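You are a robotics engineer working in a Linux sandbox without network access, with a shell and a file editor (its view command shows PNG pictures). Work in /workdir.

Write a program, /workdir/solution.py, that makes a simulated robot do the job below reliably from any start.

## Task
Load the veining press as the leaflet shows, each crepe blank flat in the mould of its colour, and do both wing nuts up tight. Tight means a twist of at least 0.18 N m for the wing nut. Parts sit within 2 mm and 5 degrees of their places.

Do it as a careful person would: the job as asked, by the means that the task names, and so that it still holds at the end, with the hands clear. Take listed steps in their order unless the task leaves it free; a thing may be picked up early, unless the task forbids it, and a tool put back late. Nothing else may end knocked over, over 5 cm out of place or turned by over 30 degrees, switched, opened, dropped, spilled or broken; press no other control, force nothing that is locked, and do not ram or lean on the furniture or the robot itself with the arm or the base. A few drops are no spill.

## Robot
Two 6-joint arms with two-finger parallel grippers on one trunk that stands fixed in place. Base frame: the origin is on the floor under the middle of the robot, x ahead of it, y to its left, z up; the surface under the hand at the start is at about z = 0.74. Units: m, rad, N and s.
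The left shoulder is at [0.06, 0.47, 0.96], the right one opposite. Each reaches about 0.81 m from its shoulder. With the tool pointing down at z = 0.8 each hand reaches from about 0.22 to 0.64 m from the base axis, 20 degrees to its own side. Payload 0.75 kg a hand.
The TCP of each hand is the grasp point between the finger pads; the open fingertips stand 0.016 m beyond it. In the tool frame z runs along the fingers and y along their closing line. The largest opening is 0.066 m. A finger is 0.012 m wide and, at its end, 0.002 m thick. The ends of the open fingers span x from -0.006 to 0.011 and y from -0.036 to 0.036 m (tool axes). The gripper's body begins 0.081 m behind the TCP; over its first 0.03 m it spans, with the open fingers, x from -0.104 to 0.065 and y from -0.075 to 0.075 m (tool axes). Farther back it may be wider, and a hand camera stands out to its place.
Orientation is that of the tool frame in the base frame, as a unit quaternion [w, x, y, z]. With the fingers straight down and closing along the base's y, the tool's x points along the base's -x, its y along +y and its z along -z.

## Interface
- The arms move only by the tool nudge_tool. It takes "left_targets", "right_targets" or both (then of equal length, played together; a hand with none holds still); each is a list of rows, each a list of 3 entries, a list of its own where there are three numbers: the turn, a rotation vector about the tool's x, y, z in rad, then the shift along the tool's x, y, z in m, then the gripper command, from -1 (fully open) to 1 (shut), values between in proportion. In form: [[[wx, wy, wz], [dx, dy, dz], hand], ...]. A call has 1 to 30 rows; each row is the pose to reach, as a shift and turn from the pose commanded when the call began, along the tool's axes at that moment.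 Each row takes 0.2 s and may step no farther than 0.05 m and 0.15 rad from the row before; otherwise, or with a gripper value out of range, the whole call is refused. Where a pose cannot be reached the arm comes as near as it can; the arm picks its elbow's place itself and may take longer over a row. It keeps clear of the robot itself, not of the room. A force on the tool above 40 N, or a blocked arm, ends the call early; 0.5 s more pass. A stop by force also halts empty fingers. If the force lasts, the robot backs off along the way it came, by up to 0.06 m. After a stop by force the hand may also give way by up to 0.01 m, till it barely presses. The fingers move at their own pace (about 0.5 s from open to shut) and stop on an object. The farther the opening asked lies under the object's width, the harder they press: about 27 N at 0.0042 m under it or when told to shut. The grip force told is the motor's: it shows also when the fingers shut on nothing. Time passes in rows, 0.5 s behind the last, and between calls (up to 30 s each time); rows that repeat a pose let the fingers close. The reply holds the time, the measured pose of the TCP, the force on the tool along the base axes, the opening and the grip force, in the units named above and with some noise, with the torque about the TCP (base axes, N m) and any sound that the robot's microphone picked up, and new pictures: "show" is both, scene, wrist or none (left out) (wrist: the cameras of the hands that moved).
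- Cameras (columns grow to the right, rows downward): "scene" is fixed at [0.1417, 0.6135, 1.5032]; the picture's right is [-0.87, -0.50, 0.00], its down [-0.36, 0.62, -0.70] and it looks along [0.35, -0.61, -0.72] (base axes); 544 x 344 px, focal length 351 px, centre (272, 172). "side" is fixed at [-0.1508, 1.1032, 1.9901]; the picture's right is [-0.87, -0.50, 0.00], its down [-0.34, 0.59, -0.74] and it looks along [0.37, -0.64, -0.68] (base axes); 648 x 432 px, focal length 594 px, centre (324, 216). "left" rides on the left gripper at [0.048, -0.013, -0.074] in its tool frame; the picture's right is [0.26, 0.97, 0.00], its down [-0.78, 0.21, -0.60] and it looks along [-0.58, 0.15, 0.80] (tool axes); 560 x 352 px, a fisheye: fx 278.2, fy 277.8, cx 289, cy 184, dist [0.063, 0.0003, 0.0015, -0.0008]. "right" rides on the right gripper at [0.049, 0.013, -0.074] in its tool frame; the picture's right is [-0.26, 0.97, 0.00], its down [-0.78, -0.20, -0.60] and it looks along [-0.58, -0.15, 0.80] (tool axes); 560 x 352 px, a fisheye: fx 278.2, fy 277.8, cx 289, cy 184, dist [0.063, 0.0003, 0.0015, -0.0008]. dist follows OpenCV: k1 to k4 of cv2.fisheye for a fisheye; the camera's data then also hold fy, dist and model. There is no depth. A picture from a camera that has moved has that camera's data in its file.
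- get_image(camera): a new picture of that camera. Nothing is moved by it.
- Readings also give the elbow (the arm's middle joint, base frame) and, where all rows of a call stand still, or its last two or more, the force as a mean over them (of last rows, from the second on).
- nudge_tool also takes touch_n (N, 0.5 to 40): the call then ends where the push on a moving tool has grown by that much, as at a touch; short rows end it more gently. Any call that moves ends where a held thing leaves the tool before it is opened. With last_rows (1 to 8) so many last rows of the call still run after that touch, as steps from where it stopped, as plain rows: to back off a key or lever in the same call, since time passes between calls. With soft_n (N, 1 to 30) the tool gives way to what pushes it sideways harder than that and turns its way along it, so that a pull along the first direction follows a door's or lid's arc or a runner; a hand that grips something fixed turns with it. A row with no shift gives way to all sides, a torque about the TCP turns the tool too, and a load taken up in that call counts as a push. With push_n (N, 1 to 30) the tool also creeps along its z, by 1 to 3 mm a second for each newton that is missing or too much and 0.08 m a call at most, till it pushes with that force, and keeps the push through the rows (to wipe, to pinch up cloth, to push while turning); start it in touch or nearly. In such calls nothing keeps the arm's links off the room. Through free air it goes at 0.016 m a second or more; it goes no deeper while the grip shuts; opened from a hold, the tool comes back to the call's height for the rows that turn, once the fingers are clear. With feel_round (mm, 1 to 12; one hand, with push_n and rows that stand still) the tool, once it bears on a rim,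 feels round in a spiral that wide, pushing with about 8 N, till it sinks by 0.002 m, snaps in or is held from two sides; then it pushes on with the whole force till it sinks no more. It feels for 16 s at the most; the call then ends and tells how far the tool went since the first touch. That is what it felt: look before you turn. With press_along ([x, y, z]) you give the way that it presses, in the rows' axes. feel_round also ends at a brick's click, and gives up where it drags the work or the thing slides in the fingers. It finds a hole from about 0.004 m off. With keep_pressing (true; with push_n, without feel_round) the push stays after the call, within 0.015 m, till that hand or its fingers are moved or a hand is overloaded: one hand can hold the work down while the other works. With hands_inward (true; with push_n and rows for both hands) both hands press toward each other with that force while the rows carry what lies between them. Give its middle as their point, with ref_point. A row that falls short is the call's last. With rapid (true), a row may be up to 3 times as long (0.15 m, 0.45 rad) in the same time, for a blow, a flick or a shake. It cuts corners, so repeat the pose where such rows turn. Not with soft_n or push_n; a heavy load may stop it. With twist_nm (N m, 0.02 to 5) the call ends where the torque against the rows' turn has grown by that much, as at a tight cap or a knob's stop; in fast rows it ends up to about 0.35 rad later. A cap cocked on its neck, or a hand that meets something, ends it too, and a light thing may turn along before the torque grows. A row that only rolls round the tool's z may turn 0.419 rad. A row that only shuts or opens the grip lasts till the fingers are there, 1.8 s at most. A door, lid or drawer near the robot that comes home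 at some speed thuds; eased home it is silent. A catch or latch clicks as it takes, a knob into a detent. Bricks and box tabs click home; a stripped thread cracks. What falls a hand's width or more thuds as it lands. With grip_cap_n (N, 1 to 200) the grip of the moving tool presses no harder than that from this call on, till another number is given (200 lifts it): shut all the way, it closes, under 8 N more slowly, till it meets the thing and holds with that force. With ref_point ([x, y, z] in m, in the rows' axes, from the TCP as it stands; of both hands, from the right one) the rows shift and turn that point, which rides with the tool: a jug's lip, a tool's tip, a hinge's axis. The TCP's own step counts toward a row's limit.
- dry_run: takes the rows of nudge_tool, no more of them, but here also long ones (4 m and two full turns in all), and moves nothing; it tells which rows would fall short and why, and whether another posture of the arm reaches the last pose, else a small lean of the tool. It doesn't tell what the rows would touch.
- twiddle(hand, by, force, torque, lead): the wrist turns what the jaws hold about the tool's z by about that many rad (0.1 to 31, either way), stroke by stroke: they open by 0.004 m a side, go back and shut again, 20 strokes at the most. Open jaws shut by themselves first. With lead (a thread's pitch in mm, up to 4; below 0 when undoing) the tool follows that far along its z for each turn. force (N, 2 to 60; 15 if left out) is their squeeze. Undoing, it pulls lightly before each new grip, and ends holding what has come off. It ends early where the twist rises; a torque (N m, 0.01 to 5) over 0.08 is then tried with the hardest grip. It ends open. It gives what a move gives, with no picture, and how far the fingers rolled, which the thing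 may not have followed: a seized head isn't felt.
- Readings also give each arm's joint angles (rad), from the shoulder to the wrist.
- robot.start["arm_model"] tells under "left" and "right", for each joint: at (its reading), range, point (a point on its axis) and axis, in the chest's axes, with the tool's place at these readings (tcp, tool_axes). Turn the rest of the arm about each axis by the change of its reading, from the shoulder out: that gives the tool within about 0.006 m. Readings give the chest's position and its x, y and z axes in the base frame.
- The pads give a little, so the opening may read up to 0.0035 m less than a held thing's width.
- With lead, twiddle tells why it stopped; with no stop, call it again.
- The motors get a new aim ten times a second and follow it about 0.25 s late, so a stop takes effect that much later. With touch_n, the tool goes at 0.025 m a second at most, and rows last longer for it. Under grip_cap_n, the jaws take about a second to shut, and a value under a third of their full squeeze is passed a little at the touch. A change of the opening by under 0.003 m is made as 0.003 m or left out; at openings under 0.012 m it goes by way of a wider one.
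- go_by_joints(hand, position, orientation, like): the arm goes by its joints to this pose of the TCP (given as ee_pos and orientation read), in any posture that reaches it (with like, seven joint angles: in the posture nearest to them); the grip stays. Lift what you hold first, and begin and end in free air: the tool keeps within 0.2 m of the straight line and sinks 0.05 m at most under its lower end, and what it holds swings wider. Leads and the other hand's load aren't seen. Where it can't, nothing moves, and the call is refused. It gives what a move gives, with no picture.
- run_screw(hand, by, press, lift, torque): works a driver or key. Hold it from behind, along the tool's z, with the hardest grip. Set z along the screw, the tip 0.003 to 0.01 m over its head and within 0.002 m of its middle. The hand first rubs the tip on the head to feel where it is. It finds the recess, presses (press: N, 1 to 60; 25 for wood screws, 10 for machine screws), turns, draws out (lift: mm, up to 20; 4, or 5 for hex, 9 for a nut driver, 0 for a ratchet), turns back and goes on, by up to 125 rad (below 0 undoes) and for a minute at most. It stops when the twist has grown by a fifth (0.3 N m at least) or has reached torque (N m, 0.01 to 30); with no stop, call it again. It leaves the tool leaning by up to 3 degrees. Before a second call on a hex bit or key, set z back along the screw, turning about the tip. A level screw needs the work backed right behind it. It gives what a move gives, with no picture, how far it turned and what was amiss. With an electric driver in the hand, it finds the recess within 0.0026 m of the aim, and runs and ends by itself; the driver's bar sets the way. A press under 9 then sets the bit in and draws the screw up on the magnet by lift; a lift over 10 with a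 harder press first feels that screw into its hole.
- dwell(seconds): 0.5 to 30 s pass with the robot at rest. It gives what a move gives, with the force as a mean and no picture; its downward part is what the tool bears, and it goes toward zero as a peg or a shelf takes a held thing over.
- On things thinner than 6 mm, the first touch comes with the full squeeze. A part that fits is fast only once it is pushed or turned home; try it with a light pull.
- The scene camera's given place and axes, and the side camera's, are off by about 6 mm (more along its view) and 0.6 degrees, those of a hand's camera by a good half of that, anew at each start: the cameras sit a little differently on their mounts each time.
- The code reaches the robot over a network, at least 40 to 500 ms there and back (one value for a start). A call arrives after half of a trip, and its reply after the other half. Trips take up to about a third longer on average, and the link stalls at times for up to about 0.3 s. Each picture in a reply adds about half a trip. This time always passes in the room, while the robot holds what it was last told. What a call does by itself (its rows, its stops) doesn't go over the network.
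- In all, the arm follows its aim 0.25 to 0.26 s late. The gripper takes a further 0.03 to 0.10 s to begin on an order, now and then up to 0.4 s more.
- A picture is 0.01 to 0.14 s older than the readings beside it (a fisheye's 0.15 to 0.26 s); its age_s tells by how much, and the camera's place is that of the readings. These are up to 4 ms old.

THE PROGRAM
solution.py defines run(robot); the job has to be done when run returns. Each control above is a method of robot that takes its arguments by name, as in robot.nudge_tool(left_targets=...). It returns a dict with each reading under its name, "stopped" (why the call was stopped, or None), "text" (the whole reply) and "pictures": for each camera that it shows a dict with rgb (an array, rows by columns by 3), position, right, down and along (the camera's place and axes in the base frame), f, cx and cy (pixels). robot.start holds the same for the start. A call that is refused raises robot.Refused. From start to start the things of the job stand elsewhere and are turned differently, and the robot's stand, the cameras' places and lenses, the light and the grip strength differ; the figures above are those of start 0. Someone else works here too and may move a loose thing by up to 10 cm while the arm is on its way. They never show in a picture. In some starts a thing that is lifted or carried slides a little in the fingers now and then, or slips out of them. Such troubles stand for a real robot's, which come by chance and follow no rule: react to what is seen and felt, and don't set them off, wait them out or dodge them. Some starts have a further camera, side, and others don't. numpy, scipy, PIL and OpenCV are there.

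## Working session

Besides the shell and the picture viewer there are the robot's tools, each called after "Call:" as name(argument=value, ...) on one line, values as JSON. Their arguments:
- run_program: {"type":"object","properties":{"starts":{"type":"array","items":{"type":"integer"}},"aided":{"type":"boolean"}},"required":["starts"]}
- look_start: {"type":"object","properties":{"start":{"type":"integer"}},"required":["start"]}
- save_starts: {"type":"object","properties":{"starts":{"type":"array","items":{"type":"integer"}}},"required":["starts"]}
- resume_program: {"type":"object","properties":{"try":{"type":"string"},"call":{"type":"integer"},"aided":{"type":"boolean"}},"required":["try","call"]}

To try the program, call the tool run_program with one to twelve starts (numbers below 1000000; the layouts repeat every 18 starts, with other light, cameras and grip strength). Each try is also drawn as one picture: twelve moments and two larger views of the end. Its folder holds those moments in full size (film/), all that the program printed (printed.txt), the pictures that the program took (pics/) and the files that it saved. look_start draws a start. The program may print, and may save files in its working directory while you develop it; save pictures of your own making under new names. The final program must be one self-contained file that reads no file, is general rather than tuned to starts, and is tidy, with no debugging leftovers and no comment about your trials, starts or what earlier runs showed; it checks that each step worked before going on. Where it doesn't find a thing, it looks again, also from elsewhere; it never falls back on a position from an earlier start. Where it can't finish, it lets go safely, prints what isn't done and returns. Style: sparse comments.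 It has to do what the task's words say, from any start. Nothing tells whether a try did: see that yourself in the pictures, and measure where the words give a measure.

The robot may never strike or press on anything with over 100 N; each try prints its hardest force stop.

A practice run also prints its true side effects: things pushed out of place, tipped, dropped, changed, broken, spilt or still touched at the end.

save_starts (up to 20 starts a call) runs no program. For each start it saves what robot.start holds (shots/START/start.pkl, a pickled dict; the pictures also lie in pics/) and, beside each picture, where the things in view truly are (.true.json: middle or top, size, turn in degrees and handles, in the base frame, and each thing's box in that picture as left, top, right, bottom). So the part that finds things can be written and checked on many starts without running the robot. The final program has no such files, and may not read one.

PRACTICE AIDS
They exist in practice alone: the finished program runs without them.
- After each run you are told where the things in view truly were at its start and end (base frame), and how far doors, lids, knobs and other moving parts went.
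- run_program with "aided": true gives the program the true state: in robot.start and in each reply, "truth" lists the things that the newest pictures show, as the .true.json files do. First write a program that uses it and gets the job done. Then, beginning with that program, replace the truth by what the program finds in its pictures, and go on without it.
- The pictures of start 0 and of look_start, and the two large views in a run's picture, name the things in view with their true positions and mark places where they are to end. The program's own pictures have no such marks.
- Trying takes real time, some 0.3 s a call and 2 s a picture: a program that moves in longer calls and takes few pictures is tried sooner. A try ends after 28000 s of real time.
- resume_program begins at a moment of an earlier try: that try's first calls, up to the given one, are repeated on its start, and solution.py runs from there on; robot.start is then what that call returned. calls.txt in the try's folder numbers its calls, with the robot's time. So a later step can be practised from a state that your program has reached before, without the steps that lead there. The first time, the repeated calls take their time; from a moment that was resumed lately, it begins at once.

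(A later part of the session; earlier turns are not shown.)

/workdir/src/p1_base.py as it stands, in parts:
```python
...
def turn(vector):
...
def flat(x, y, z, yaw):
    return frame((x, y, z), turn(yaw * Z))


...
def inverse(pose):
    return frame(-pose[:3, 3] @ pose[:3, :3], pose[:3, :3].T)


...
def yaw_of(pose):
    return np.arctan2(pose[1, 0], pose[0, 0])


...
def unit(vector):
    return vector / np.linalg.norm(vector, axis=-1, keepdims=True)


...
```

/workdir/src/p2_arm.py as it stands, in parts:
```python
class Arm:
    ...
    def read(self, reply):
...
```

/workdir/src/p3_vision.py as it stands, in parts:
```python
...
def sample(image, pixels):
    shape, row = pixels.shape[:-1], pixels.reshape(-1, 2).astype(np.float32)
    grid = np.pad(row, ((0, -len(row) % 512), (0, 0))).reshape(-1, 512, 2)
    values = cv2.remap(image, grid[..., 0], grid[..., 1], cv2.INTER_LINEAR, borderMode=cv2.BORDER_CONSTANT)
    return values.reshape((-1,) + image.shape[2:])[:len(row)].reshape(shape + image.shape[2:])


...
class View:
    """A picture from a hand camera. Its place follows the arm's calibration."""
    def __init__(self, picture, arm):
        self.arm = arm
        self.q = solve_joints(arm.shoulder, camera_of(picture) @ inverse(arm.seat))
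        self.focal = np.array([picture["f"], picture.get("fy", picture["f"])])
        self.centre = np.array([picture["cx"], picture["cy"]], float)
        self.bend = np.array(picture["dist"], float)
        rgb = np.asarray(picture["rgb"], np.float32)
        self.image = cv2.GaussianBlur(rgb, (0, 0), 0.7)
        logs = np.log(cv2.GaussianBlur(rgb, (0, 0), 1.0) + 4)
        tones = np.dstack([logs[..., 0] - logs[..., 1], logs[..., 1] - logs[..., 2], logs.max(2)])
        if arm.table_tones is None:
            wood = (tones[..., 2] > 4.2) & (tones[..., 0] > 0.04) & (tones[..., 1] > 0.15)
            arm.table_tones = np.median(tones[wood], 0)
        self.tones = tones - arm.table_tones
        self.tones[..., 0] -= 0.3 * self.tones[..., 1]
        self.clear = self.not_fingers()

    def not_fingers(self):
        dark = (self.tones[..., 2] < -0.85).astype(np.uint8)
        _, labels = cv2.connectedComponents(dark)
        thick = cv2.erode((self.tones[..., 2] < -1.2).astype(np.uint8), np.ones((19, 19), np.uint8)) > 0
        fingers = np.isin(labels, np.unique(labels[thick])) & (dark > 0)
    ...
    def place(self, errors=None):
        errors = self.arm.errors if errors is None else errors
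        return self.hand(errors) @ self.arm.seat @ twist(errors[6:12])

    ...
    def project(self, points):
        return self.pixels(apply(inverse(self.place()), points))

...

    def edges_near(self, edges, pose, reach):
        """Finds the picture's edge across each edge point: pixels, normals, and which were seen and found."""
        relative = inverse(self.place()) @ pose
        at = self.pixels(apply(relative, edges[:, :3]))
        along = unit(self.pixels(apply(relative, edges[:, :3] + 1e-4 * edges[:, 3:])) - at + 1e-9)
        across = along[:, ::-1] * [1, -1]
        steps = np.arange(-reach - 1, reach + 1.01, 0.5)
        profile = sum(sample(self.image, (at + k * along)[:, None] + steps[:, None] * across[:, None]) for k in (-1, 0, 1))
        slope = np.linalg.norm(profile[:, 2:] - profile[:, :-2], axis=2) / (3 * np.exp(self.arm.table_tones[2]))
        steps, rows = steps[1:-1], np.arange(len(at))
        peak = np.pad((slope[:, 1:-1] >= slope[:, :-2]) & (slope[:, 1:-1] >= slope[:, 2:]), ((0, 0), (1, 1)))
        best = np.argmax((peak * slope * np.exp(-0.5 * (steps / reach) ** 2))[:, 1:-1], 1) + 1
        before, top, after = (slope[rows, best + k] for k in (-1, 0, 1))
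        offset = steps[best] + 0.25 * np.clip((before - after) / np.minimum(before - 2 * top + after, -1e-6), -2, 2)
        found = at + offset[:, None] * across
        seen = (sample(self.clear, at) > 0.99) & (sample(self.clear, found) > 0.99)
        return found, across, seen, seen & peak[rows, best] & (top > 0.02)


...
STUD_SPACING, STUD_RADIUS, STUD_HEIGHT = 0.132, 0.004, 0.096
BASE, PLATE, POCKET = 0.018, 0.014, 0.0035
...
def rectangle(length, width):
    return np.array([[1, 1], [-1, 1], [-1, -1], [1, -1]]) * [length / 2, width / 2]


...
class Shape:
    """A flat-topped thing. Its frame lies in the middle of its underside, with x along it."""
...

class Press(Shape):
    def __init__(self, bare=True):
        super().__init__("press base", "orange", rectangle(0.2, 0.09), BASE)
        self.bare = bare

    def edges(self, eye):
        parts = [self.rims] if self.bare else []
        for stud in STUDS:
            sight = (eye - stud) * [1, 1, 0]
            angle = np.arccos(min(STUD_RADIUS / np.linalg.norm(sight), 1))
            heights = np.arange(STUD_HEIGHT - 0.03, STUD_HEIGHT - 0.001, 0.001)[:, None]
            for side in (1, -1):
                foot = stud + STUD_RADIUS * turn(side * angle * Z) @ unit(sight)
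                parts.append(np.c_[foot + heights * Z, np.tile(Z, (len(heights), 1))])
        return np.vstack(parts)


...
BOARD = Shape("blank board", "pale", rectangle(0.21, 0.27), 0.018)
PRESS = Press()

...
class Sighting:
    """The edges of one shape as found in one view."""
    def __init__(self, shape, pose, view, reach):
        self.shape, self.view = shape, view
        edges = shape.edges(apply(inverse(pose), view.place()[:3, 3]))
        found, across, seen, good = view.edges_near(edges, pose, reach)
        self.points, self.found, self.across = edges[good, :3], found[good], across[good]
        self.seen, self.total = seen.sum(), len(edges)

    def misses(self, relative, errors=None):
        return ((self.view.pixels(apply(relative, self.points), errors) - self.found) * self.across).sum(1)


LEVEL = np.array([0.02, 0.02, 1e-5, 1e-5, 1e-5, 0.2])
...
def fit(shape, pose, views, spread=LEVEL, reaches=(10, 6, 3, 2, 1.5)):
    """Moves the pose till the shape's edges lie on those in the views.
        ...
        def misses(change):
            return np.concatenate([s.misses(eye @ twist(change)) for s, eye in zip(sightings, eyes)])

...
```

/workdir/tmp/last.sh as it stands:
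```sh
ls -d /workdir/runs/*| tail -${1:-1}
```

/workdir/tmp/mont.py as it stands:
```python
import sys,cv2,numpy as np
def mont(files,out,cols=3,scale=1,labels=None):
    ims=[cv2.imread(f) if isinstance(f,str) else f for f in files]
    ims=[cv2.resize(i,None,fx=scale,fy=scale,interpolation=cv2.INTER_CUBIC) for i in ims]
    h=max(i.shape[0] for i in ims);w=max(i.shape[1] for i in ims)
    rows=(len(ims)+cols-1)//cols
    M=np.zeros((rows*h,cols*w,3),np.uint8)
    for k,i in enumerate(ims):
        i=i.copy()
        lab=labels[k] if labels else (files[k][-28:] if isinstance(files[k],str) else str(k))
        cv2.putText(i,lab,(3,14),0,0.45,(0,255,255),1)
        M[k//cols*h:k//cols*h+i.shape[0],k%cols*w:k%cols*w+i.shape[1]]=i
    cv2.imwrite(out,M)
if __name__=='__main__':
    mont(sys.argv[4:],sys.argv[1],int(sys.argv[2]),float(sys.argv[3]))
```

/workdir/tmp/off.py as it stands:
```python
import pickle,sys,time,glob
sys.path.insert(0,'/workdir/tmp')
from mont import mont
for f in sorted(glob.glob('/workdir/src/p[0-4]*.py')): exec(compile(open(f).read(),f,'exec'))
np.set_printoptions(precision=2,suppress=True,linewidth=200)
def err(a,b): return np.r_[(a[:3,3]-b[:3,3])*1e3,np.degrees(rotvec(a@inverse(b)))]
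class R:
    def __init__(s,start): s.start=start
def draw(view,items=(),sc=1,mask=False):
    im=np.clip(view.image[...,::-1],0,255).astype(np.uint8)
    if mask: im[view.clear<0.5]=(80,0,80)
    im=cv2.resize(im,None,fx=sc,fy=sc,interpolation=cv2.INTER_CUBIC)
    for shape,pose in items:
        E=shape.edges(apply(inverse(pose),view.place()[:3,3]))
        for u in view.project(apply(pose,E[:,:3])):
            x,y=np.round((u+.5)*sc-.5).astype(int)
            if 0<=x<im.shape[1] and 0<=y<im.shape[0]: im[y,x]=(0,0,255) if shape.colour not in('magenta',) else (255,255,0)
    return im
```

```bash
cd /workdir && cat $(sh tmp/last.sh)/dbg.txt
```

```text
  73 #32 calibrate left -> ['(563.6 259.8 766.0 yaw 63.1 tilt 0.0)', '(428.0 328.1 766.0 yaw 63.2 tilt 0.0)', '(631.4 225.5 766.0 yaw 63.2 tilt 0.0)']
  73 #32 typ 0.28 [  0.01   2.72  -6.87  -5.58 -29.56  25.27  -0.72  -2.18  -1.01   3.16   4.29   3.76] [ 0.19 -0.1   0.  ]
  95 #39 measure left press base -> None
 113 #46 measure left press base -> (607.4 -88.6 739.2 yaw 12.4 tilt 3.2)
 113 #46 find left press base -> (607.4 -88.6 739.2 yaw 12.4 tilt 3.2)
 130 #52 measure left pressure plate -> (495.6 294.2 765.5 yaw 63.2 tilt 0.3)
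 130 #52 find left pressure plate -> (495.6 294.2 765.5 yaw 63.2 tilt 0.3)
 204 #84 calibrate right -> ['(576.7 -292.0 740.0 yaw 91.1 tilt 0.0)']
 204 #84 typ 0.11 [  0.   -10.26  12.77  16.15  -0.12 -68.91  -0.66   3.78   2.42   4.08   1.    -0.32] [-1.46 -2.62 -0.  ]
 220 #90 measure right press base -> None
 236 #96 measure right press base -> None
 257 #104 measure right press base -> (599.5 -80.5 738.3 yaw 11.3 tilt 2.6)
 257 #104 find right press base -> (599.5 -80.5 738.3 yaw 11.3 tilt 2.6)
 271 #110 measure right leaf blank -> (676.8 -289.6 766.3 yaw 90.8 tilt 0.6)
 271 #110 find right leaf blank -> (676.8 -289.6 766.3 yaw 90.8 tilt 0.6)
 289 #118 measure right washer -> (475.8 -233.4 767.0 yaw 3.2 tilt 1.4)
 289 #118 find right washer -> (475.8 -233.4 767.0 yaw 3.2 tilt 1.4)
 289 #118 cpu 11
```

```bash
cd /workdir && cat >> tmp/off.py <<'E'
class FakeArm:
    def __init__(s,d,errors=None):
        s.side=d['side'];s.sign=1 if s.side=='left' else -1;s.shoulder=np.array([0.06,0.47*s.sign,0.96]);s.errors=d['errors'] if errors is None else errors
        s.seat=d['seat'];s.table_tones=d['tones']
def load(run):
    import os
    if run=='last': run=sorted(glob.glob('/workdir/runs/*'),key=os.path.getmtime)[-1]
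    return pickle.load(open(run+'/log.pkl','rb'))
def view_at(L,n,side=None,errors=None):
    d=[v for v in L['views'] if v['n']<=n and v['seat'] is not None and side in(None,v['side'])][-1]
    v=View(d['pic'],FakeArm(d,errors));v.n=d['n'];v.opening=d['opening'];return v
def views_in(L,a,b):
    ns=[v['n'] for v in L['views'] if a<=v['n']<=b and v['seat'] is not None]
    return [view_at(L,n) for n in ns if n+1 not in ns]
def crop(view,items,centre,half,sc):
    im=draw(view,items,sc);u=((view.project(np.array(centre))+.5)*sc).astype(int);h=half*sc
    im=cv2.copyMakeBorder(im,h,h,h,h,0);u=np.clip(u,0,[im.shape[1]-2*h,im.shape[0]-2*h]);return im[u[1]:u[1]+2*h,u[0]:u[0]+2*h]
E
cat > tmp/t5.py <<'E'
exec(open('/workdir/tmp/off.py').read())
L=load('runs/014_start12');ims=[]
for a,b,p in((36,46,flat(.6074,-.0886,.74,np.radians(11.3))),(87,104,flat(.5985,-.0815,.74,np.radians(11.3)))):
    V=views_in(L,a,b)
    p,m,s=fit(PRESS,p,V,LEVEL,(4,2,1.5));print(p[:3,3]*1e3,m,s)
    ims+=[crop(v,[(PRESS,p)],p[:3,3]+[0,0,.03],130,2) for v in V]
mont(ims[:3]+ims[-6:],'tmp/m2.png',3)
E
python3 tmp/t5.py
```

```text
[609.37 -89.35 740.  ] 0.6716316858496953 0.9590909090909091
[598.55 -81.37 740.  ] 0.5041981528127624 0.8593073593073594
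```

View /workdir/tmp/m2.png

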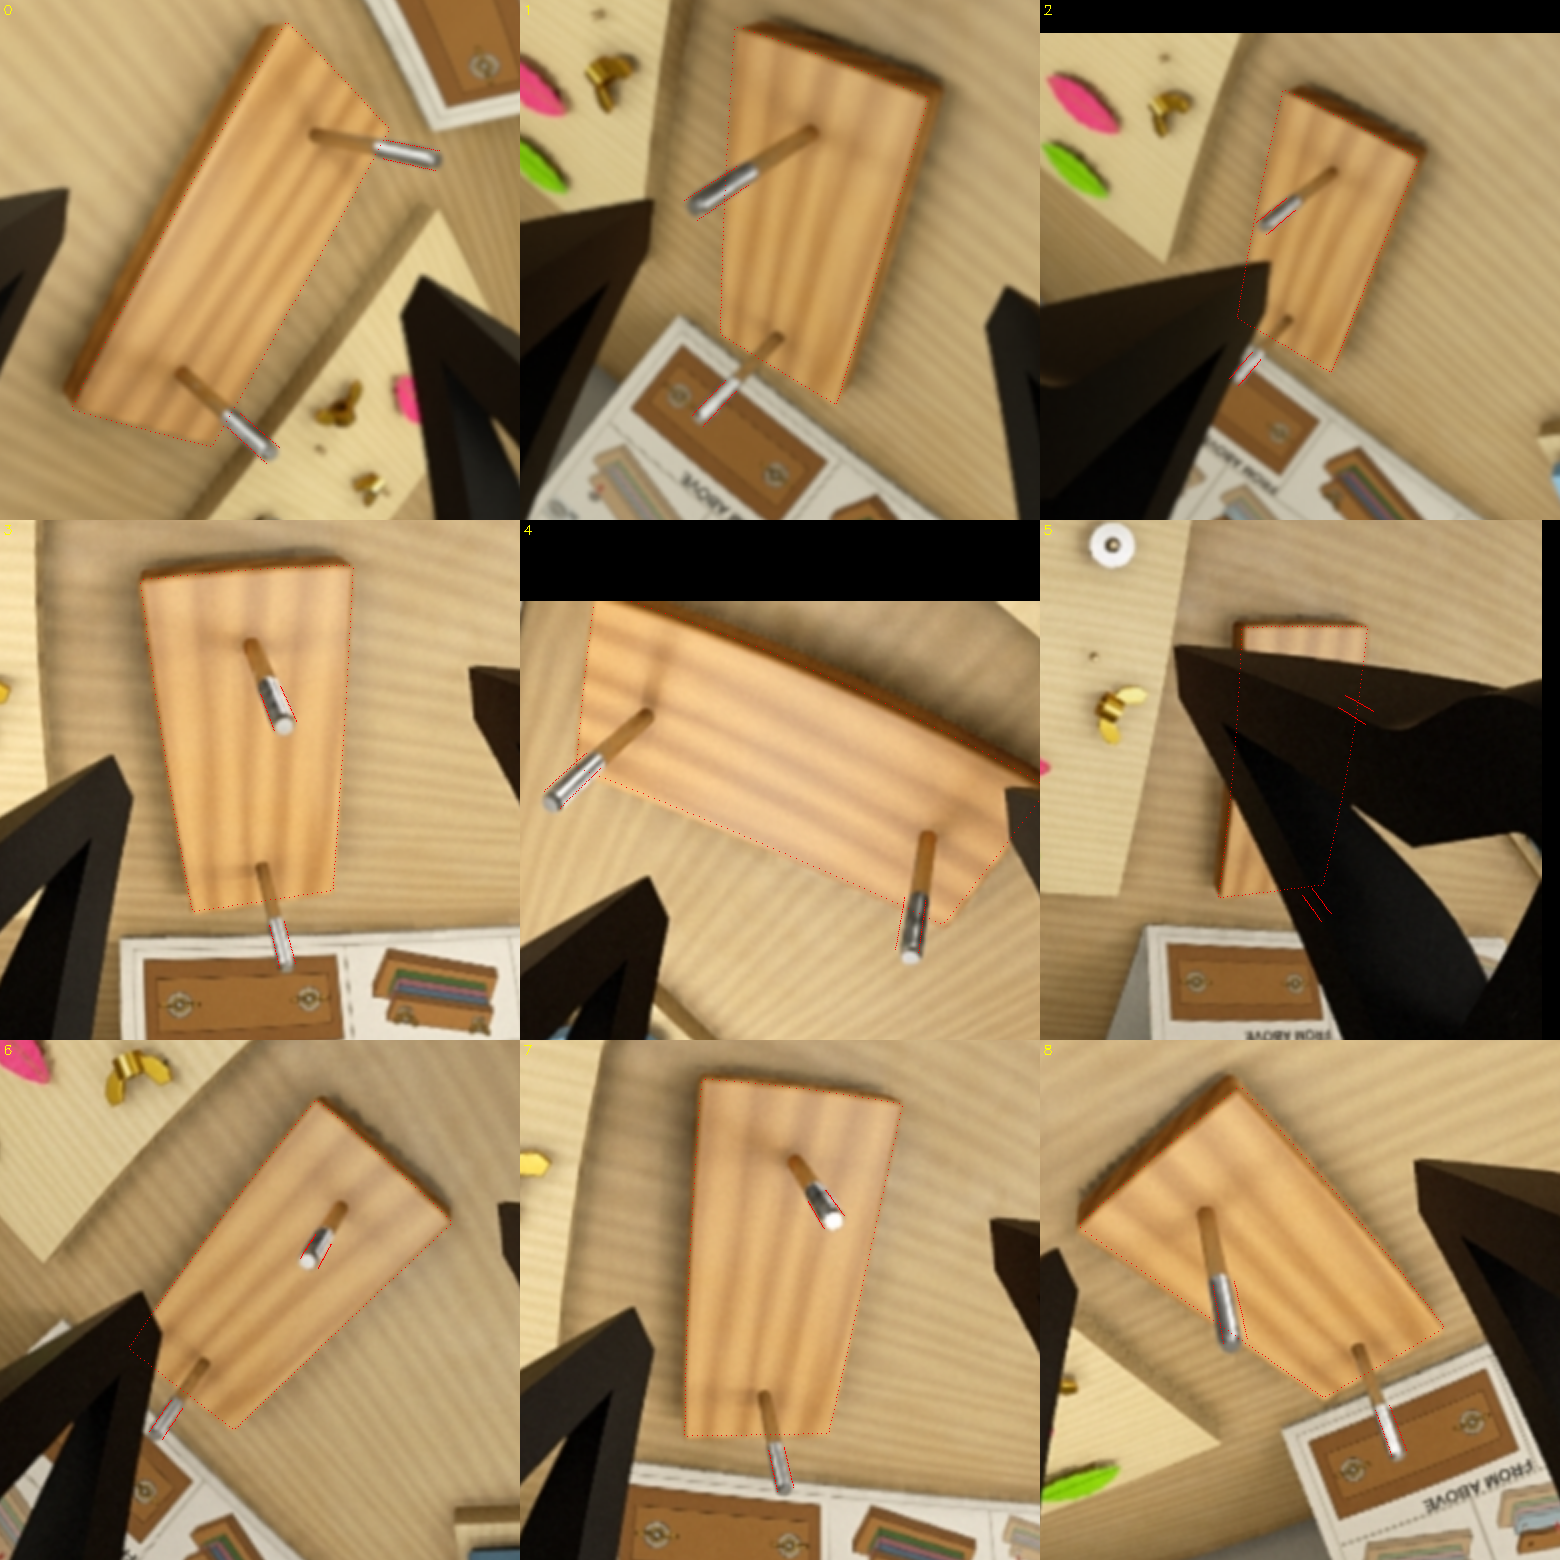

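```bash
cd /workdir && python3 - <<'E'
s=open('/workdir/src/p3_vision.py').read()
s=s.replace("""        self.image = cv2.GaussianBlur(rgb, (0, 0), 0.7)
""","")
s=s.replace("""        self.clear = self.not_fingers()
""","""        self.clear = self.not_fingers()
        red_green, green_blue, brightness = arm.table_tones
        white = np.exp(brightness - np.cumsum([0, red_green - 0.17, green_blue - 0.32]))
        self.image = cv2.GaussianBlur(rgb, (0, 0), 0.7) / white.astype(np.float32)
        self.tints = 2 * (self.image - self.image.mean(2, keepdims=True))
""")
s=s.replace("def edges_near(self, edges, pose, reach):","def edges_near(self, edges, pose, reach, image):")
s=s.replace("sum(sample(self.image, (at","sum(sample(image, (at").replace("/ (3 * np.exp(self.arm.table_tones[2]))","/ 3")
s=s.replace("view.edges_near(edges, pose, reach)","view.edges_near(edges, pose, reach, view.tints if shape.colour == \"steel\" else view.image)")
a=s.index('class Press(');b=s.index('HOLES =')
s=s[:a]+'''class Studs:
    """The steel parts of the press's two studs, from some height up."""
    name, colour, period = "studs", "steel", np.pi

    def __init__(self, start):
        self.heights = np.arange(max(start + 0.002, 0.066), STUD_HEIGHT - 0.001, 0.0007)[:, None]

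    def edges(self, eye):
        parts = []
        for stud in STUDS:
            sight = (eye - stud) * [1, 1, 0]
            angle = np.arccos(min(STUD_RADIUS / np.linalg.norm(sight), 1))
            for side in (1, -1):
                foot = stud + STUD_RADIUS * turn(side * angle * Z) @ unit(sight)
                parts.append(np.c_[foot + self.heights * Z, np.tile(Z, (len(self.heights), 1))])
        return np.vstack(parts)


'''+s[b:]
s=s.replace("PRESS = Press()","PRESS = Shape(\"press base\", \"orange\", rectangle(0.198, 0.088), BASE)")
open('/workdir/src/p3_vision.py','w').write(s)
s=open('/workdir/tmp/off.py').read()
s=s.replace("np.clip(view.image[...,::-1],0,255)","np.clip(view.image[...,::-1]*170,0,255)")
open('/workdir/tmp/off.py','w').write(s)
E
cat > tmp/t5.py <<'E'
exec(open('/workdir/tmp/off.py').read())
L=load('runs/014_start12');ims=[]
for a,b,p in((36,46,flat(.6074,-.0886,.74,np.radians(11.3))),(87,104,flat(.5985,-.0815,.74,np.radians(11.3)))):
    V=views_in(L,a,b)
    p,m,s=fit(PRESS,p,V,LEVEL,(4,2,1.5));print(p[:3,3]*1e3,np.degrees(yaw_of(p)),m,s)
    S=Studs(0)
    for sp in(0.131,0.132,0.133):
      for STUD_RADIUS in (0.0036,0.0038,0.004,0.0042):
        STUDS=np.array([[sp/2,0,0],[-sp/2,0,0]])
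        q,m,s=fit(S,p,V,LEVEL,(6,3,2,1.5));print('  ',sp,STUD_RADIUS,q[:3,3]*1e3,np.degrees(yaw_of(q)).round(2),round(m,2))
    STUDS=np.array([[.066,0,0],[-.066,0,0]]);STUD_RADIUS=0.004
    q,m,s=fit(S,p,V,LEVEL,(6,3,2,1.5))
    for v in V:
        g=Sighting(S,q,v,4);e=g.misses(inverse(v.place())@q);k=(g.points[:,0]>0)
        print(v.n,[np.round(np.median(e[kk]),2) for kk in (k,~k) if kk.any()])
E
python3 tmp/t5.py
```

```text
[608.79 -88.66 740.  ] 11.04753886416359 0.749727965179543 0.9673684210526315
   0.131 0.0036 [608.88 -89.07 740.  ] 11.39 0.77
   0.131 0.0038 [608.73 -89.09 740.  ] 11.29 0.78
   0.131 0.004 [608.87 -89.11 740.  ] 11.18 0.75
   0.131 0.0042 [609.01 -89.04 740.  ] 11.03 0.64
   0.132 0.0036 [609.1  -89.07 740.  ] 11.19 0.9
   0.132 0.0038 [609.16 -89.16 740.  ] 11.12 0.93
   0.132 0.004 [609.15 -89.21 740.  ] 11.01 0.85
   0.132 0.0042 [609.05 -89.02 740.  ] 10.79 0.66
   0.133 0.0036 [609.21 -89.22 740.  ] 10.83 0.91
   0.133 0.0038 [609.27 -89.24 740.  ] 10.83 0.89
   0.133 0.004 [609.4  -89.35 740.  ] 10.91 0.81
   0.133 0.0042 [609.42 -89.45 740.  ] 10.99 0.65
37 [np.float64(-0.48), np.float64(-0.13)]
39 [np.float64(0.11), np.float64(0.33)]
42 [np.float64(0.05), np.float64(0.06)]
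44 [np.float64(-0.15), np.float64(-0.03)]
46 [np.float64(0.0), np.float64(0.34)]
[597.59 -81.99 740.  ] 11.558676656354315 0.5202702702702703 0.8654970760233918
   0.131 0.0036 [596.9  -82.66 740.  ] 11.6 0.87
   0.131 0.0038 [596.73 -82.65 740.  ] 11.55 0.91
   0.131 0.004 [596.77 -82.66 740.  ] 11.47 0.87
   0.131 0.0042 [596.94 -82.75 740.  ] 11.39 0.72
   0.132 0.0036 [597.14 -82.56 740.  ] 11.59 0.94
   0.132 0.0038 [597.02 -82.61 740.  ] 11.57 0.96
   0.132 0.004 [597.12 -82.55 740.  ] 11.54 0.91
   0.132 0.0042 [597.23 -82.5  740.  ] 11.48 0.82
   0.133 0.0036 [597.21 -82.47 740.  ] 11.61 0.9
   0.133 0.0038 [597.33 -82.47 740.  ] 11.63 0.89
   0.133 0.004 [597.42 -82.47 740.  ] 11.59 0.87
   0.133 0.0042 [597.53 -82.36 740.  ] 11.46 0.74
88 [np.float64(-0.13), np.float64(-0.19)]
90 [np.float64(0.22), np.float64(0.34)]
92 [np.float64(-0.03), np.float64(-0.09)]
94 [np.float64(-0.01), np.float64(-0.04)]
96 [np.float64(0.03), np.float64(0.51)]
98 []
100 [np.float64(-0.04), np.float64(0.14)]
102 [np.float64(0.11), np.float64(0.08)]
104 [np.float64(-0.02), np.float64(0.14)]
```

```bash
cd /workdir && ls -la . src dev tmp | head -100 && cat build.sh && cat src/p1_base.py
```

```text
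.:
total 84
drwxr-xr-x 10 agent agent  4096 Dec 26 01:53 .
drwxr-xr-x 22 root  root   4096 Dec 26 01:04 ..
drwxr-xr-x  2 agent agent  4096 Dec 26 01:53 __pycache__
-rwxr-xr-x  1 agent agent    96 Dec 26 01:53 build.sh
drwxr-xr-x  2 agent agent  4096 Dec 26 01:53 dev
drwxr-xr-x  2 agent agent  4096 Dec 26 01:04 pics
drwxr-xr-x 25 agent agent  4096 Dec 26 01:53 runs
drwxr-xr-x 20 agent agent  4096 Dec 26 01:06 shots
-rw-r--r--  1 agent agent 40720 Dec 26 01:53 solution.py
drwxr-xr-x  2 agent agent  4096 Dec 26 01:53 src
drwxr-xr-x  3 agent agent  4096 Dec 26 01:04 start0
drwxr-xr-x  2 agent agent  4096 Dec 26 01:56 tmp

dev:
total 72
drwxr-xr-x  2 agent agent 4096 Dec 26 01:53 .
drwxr-xr-x 10 agent agent 4096 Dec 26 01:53 ..
-rw-r--r--  1 agent agent 1730 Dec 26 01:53 dbg.py
-rw-r--r--  1 agent agent 1111 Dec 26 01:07 e1.py
-rw-r--r--  1 agent agent  735 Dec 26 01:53 e10.py
-rw-r--r--  1 agent agent 1457 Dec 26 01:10 e2.py
-rw-r--r--  1 agent agent  656 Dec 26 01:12 e3.py
-rw-r--r--  1 agent agent 1168 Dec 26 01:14 e4.py
-rw-r--r--  1 agent agent  983 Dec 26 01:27 e5.py
-rw-r--r--  1 agent agent  670 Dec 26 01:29 e6.py
-rw-r--r--  1 agent agent 1804 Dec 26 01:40 e7.py
-rw-r--r--  1 agent agent  785 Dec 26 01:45 e8.py
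-rw-r--r--  1 agent agent 1577 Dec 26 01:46 e9.py
-rw-r--r--  1 agent agent 1295 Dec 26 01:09 kin.py
-rw-r--r--  1 agent agent 4325 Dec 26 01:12 lib0.py
-rw-r--r--  1 agent agent 4179 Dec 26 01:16 vis0.py

src:
total 56
drwxr-xr-x  2 agent agent  4096 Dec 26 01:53 .
drwxr-xr-x 10 agent agent  4096 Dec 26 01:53 ..
-rw-r--r--  1 agent agent  4878 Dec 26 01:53 p1_base.py
-rw-r--r--  1 agent agent  7130 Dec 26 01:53 p2_arm.py
-rw-r--r--  1 agent agent 16901 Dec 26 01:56 p3_vision.py
-rw-r--r--  1 agent agent  9671 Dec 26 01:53 p5_bench.py

tmp:
total 4532
drwxr-xr-x  2 agent agent    4096 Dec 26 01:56 .
drwxr-xr-x 10 agent agent    4096 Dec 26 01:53 ..
-rw-r--r--  1 agent agent    9652 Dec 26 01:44 cal.pkl
-rw-r--r--  1 agent agent    2487 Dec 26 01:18 cal1.py
-rw-r--r--  1 agent agent    2390 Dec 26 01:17 cal2.py
-rw-r--r--  1 agent agent    2613 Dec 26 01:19 cal3.py
-rw-r--r--  1 agent agent    2037 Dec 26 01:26 col.py
-rw-r--r--  1 agent agent     656 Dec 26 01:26 gam.py
-rw-r--r--  1 agent agent    1154 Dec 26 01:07 geo.py
-rw-r--r--  1 agent agent    1331 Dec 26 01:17 geo2.py
-rw-r--r--  1 agent agent     859 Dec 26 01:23 lag.py
-rw-r--r--  1 agent agent      37 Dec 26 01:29 last.sh
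-rw-r--r--  1 agent agent 2049942 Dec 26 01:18 m1.png
-rw-r--r--  1 agent agent 2502586 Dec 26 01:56 m2.png
-rw-r--r--  1 agent agent     765 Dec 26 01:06 mont.py
-rw-r--r--  1 agent agent    1976 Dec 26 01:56 off.py
-rw-r--r--  1 agent agent     836 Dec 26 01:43 t1.py
-rw-r--r--  1 agent agent    1417 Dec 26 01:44 t2.py
-rw-r--r--  1 agent agent     945 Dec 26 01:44 t3.py
-rw-r--r--  1 agent agent    1309 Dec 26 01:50 t4.py
-rw-r--r--  1 agent agent     850 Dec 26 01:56 t5.py
#!/bin/sh
cd /workdir; cat src/p[1-8]*.py "$@" > solution.py; python3 -m py_compile solution.py
"""Loads the veining press in the leaflet's order and does both wing nuts up tight."""
import cv2
import numpy as np
from scipy.optimize import minimize
from scipy.spatial.transform import Rotation

TABLE = 0.74
BOARD_TOP = TABLE + 0.018
X, Y, Z = np.eye(3)


class Trouble(Exception):
    """A step did not work."""


# ---------------------------------------------------------------- geometry

def turn(vector):
    vector = np.asarray(vector, float)
    angle = np.sqrt(vector @ vector)
    if angle < 1e-12:
        return np.eye(3)
    x, y, z = vector / angle
    k = np.array([[0, -z, y], [z, 0, -x], [-y, x, 0]])
    return np.eye(3) + np.sin(angle) * k + (1 - np.cos(angle)) * k @ k


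def rotvec(matrix):
    return Rotation.from_matrix(matrix[:3, :3]).as_rotvec()


def frame(position=(0, 0, 0), axes=np.eye(3)):
    pose = np.eye(4)
    pose[:3, :3], pose[:3, 3] = axes, position
    return pose


def flat(x, y, z, yaw):
    return frame((x, y, z), turn(yaw * Z))


def twist(vector):
    return frame(vector[:3], turn(vector[3:6]))


def inverse(pose):
    return frame(-pose[:3, 3] @ pose[:3, :3], pose[:3, :3].T)


def apply(pose, points):
    return np.asarray(points, float) @ pose[:3, :3].T + pose[:3, 3]


def shifted(pose, shift):
    return frame(pose[:3, 3] + shift, pose[:3, :3])


def turned(pose, vector, about):
    """The pose after a turn about a point, both given in the base frame."""
    r = turn(vector)
    return frame(about + r @ (pose[:3, 3] - about), r @ pose[:3, :3])


def blend(start, end, part):
    axes = start[:3, :3] @ turn(part * rotvec(inverse(start) @ end))
    return frame(start[:3, 3] + part * (end[:3, 3] - start[:3, 3]), axes)


def apart(a, b):
    """Distance and angle between two poses."""
    return np.linalg.norm(a[:3, 3] - b[:3, 3]), np.linalg.norm(rotvec(inverse(a) @ b))


def yaw_of(pose):
    return np.arctan2(pose[1, 0], pose[0, 0])


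def tilt_of(pose):
    return np.arccos(np.clip(pose[2, 2], -1, 1))


def heading(angle):
    return np.array([np.cos(angle), np.sin(angle), 0])


def unit(vector):
    return vector / np.linalg.norm(vector, axis=-1, keepdims=True)


def wrap(angle, period=2 * np.pi):
    return (angle + period / 2) % period - period / 2


def pointing(yaw, pitch=0.0, slope=0.0):
    """Axes of a tool that points down with its camera looking along yaw.

    Pitch swings the fingertips forward about the closing line, slope swings them to the left.
    """
    return turn(yaw * Z) @ turn(slope * X) @ turn(-pitch * Y) @ np.diag([-1.0, 1, -1])


# ---------------------------------------------------------------- arm model

UPPER_ARM, FOREARM, HAND, KINK = 0.30585, 0.3, 0.19974, 0.19595
FINGERTIP, WIDEST, STRETCH = 0.016, 0.066, 0.597
LOWEST = np.array([-2.9, -1.7, 0.46, -2.9, 0.12, -2.98])
HIGHEST = np.array([2.9, 1.205, 2.9, 2.9, 2.13, 2.98])
SAG = np.array([0, 2.9, 2.2, 3.0, 3.0, 0]) * 1e-3
FRICTION = np.array([5.5, 1.5, 3.0, 4.5, 5.0, 6.0]) * 1e-3
FRICTION_PER_LOAD = np.array([0, 1.5, 1.2, 1.5, 1.5, 0]) * 1e-3


def chain(shoulder, q):
    """Points on the joints' axes, the axes, and the pose of the TCP."""
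    waist = turn(q[0] * Z)
    elbow = shoulder + UPPER_ARM * (waist @ turn((q[1] + KINK) * Y))[:, 2]
    forearm = waist @ turn((q[1] + q[2]) * Y)
    wrist = elbow + FOREARM * forearm[:, 2]
    rolled = forearm @ turn(q[3] * Z)
    tool = rolled @ turn(q[4] * Y) @ turn(q[5] * Z)
    points = np.array([shoulder, shoulder, elbow, wrist, wrist, wrist])
    axes = np.array([Z, waist[:, 1], waist[:, 1], forearm[:, 2], rolled[:, 1], tool[:, 2]])
    return points, axes, frame(wrist + HAND * tool[:, 2], tool)


def forward(shoulder, q):
    return chain(shoulder, q)[2]


def jacobian(shoulder, q, point):
    points, axes, _ = chain(shoulder, q)
    return np.vstack([np.cross(axes, point - points).T, axes.T])


def solve_joints(shoulder, pose):
    wrist = pose[:3, 3] - HAND * pose[:3, 2] - shoulder
    cosine = (wrist @ wrist - UPPER_ARM ** 2 - FOREARM ** 2) / (2 * UPPER_ARM * FOREARM)
    bend = np.arccos(np.clip(cosine, -1, 1))
    waist = np.arctan2(wrist[1], wrist[0])
    lift = (np.arctan2(np.hypot(wrist[0], wrist[1]), wrist[2]) - KINK
            - np.arctan2(FOREARM * np.sin(bend), UPPER_ARM + FOREARM * np.cos(bend)))
    m = (turn(waist * Z) @ turn((lift + bend + KINK) * Y)).T @ pose[:3, :3]
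    return np.array([waist, lift, bend + KINK, np.arctan2(m[1, 2], m[0, 2]),
                     np.arccos(np.clip(m[2, 2], -1, 1)), np.arctan2(m[2, 1], -m[2, 0])])


def gravity_load(shoulder, q):
    points, axes, tool = chain(shoulder, q)
    hand = points[3] + 0.09 * tool[:3, 2] - 0.015 * tool[:3, 0]
    load = np.zeros(6)
    for centre, mass, joints in ((points[1:3].mean(0), 0.8, 2), (points[2:4].mean(0), 0.7, 3), (hand, 0.9, 6)):
        load[:joints] += (axes * np.cross(centre - points, -9.81 * mass * Z)).sum(1)[:joints]
    return load
```

```bash
cd /workdir && cat src/p2_arm.py
```

```text
class Arm:
    """One arm, steered joint by joint so that sag, friction and joint offsets can be made up for."""

    def __init__(self, robot, side):
        self.robot, self.side = robot, side
        self.sign = 1 if side == "left" else -1
        self.shoulder = np.array([0.06, 0.47 * self.sign, 0.96])
        self.joint_signs = np.array([-1, 1, 1, -1, 1, -1]) if side == "left" else np.ones(6)
        self.errors = np.zeros(15)
        self.groups = []
        self.table_tones = None
        self.trim = np.zeros(6)
        self.width = WIDEST
        self.read(robot.start)
        self.goal, self.aim = self.q.copy(), self.q.copy()
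        self.seat = inverse(self.pose) @ camera_of(robot.start["pictures"][side])
        self.view = None
        self.held = None

    def read(self, reply):
        self.reply = reply
        w, x, y, z = reply[self.side + "_orientation"]
        told = frame(reply[self.side + "_ee_pos"], Rotation.from_quat([x, y, z, w]).as_matrix())
        q = np.delete(reply[self.side + "_joint angles"], 2) * self.joint_signs
        pose = forward(self.shoulder, q)
        weights = np.repeat([1 / 0.00006, 1 / 0.0006], 3)
        miss = np.r_[told[:3, 3] - pose[:3, 3], rotvec(told @ inverse(pose))] * weights
        j = jacobian(self.shoulder, q, pose[:3, 3]) * weights[:, None]
        self.q = q + np.linalg.solve(j.T @ j + np.eye(6) / 0.0004 ** 2, j.T @ miss)
        self.opening = reply[self.side + "_opening"]

    @property
    def offsets(self):
        return self.errors[:6]

    @property
    def pose(self):
        return forward(self.shoulder, self.q + self.offsets)

    @property
    def target(self):
        return forward(self.shoulder, self.goal + self.offsets)

    def joints(self, pose):
        return solve_joints(self.shoulder, pose) - self.offsets

    def reaches(self, pose, margin=0.0):
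        q = solve_joints(self.shoulder, pose)
        return all(np.all((LOWEST + margin < v) & (v < HIGHEST - margin)) for v in (q, q - self.offsets))

    def resting(self, q):
        """The aim that holds the joints here with no load on their friction."""
        return q - SAG * gravity_load(self.shoulder, q) - self.trim

    def drag(self, q):
        return FRICTION + FRICTION_PER_LOAD * abs(gravity_load(self.shoulder, q))

    def send(self, aims, **options):
        """Plays joint aims as rows. Returns False if the robot ended a call early."""
        steps = []
        for aim in aims:
            last = steps[-1] if steps else self.aim
            distance, angle = apart(forward(self.shoulder, last), forward(self.shoulder, aim))
            count = int(max(distance / 0.044, angle / 0.135)) + 1
            steps += [last + (aim - last) * (k + 1) / count for k in range(count)]
        for first in range(0, len(steps), 30):
            part = steps[first:first + 30]
            origin = inverse(forward(self.shoulder, self.aim))
            moves = [origin @ forward(self.shoulder, aim) for aim in part]
            if not self.call([(rotvec(m), m[:3, 3]) for m in moves], part[-1], **options):
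                return False
        return True

    def call(self, moves, aim, **options):
        grip = float(np.clip(1 - 2 * self.width / WIDEST, -1, 1))
        rows = [[[float(v) for v in spin], [float(v) for v in shift], grip] for spin, shift in moves]
        self.read(self.robot.nudge_tool(**{self.side + "_targets": rows}, **options))
        self.aim = aim
        if self.reply["stopped"] or "out of reach" in self.reply["text"]:
            self.goal, self.aim = self.q.copy(), self.resting(self.q)
            return False
        return True

    def follow(self, path, ease=True, **options):
        """Runs through joint readings, each aim set ahead against the friction, and eases off at the end."""
        aims = []
        for q in path:
            aims.append(self.resting(q) + self.drag(q) * np.clip((q - self.goal) / 3e-4, -1, 1))
            self.goal = q
        return self.send(aims + [self.resting(self.goal)] * ease, **options)

    def between(self, start, end):
        """Joint readings along a straight line."""
        distance, angle = apart(start, end)
        count = int(max(distance / 0.01, angle / 0.05)) + 1
        return [self.joints(blend(start, end, (k + 1) / count)) for k in range(count)]

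    def run_through(self, path, step=0.04, **options):
        """Follows a path at so much a row, starting and ending gently."""
        path = np.array([self.goal] + list(path))
        poses = [forward(self.shoulder, q) for q in path]
        lengths = np.cumsum([0] + [max(d, a * 0.32) + 1e-7 for d, a in map(apart, poses, poses[1:])])
        for count in range(1, 400):
            speeds = np.minimum(step, np.minimum(0.012 * np.arange(1, count + 1), 0.003 * np.arange(count, 0, -1) ** 1.6))
            if speeds.sum() >= lengths[-1]:
                break
        marks = np.cumsum(speeds) * lengths[-1] / speeds.sum()
        return self.follow(np.array([np.interp(marks, lengths, joint) for joint in path.T]).T, **options)

    def line(self, pose, step=0.04, **options):
        return self.run_through(self.between(self.target, pose), step, **options)

    def settle(self, pose, within=0.001, point=(0, 0, 0), tries=10):
        """Jogs the joints till a point of the tool is at its place. Only for free air."""
        self.goal = self.joints(pose)
        gain, last = np.full(6, 1.0), np.zeros(6)
        for _ in range(tries):
            off = apply(self.pose, point) - apply(pose, point)
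            if np.linalg.norm(off * [1, 1, 0.6]) < within and apart(self.pose, pose)[1] < 0.003 + 4 * within:
                break
            miss = self.goal - self.q
            way = np.sign(miss) * (abs(miss) > [0.0006, 0.0007, 0.0009, 0.0015, 0.0015, 0.002])
            gain, last = gain + 0.25 * (way * last > 0) - 0.15 * (way * last < 0), way
            rest = self.resting(self.goal)
            if not self.send([rest + gain * way * self.drag(self.goal), rest]):
                return False
        return True

    def grip(self, width, force=200):
        self.width = width
        return self.send([self.aim] * 2, grip_cap_n=force)

    def look(self):
        """A picture taken while the arm stood still."""
        for _ in range(4):
            before = self.pose
            self.send([self.aim], show="wrist")
            distance, angle = apart(before, self.pose)
            if distance < 0.0004 and angle < 0.0015:
                break
        self.view = View(self.reply["pictures"][self.side], self)
        return self.view

    def resync(self):
        """Makes the robot's commanded pose known again. Only for free air."""
        aim = self.resting(self.q)
        pose = forward(self.shoulder, aim)
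        x, y, z, w = Rotation.from_matrix(pose[:3, :3]).as_quat()
        like = np.insert(aim * self.joint_signs, 2, 0)
        self.read(self.robot.go_by_joints(hand=self.side, position=pose[:3, 3].tolist(),
                                          orientation=[float(v) for v in (w, x, y, z)], like=like.tolist()))
        self.goal, self.aim = self.q.copy(), aim
```

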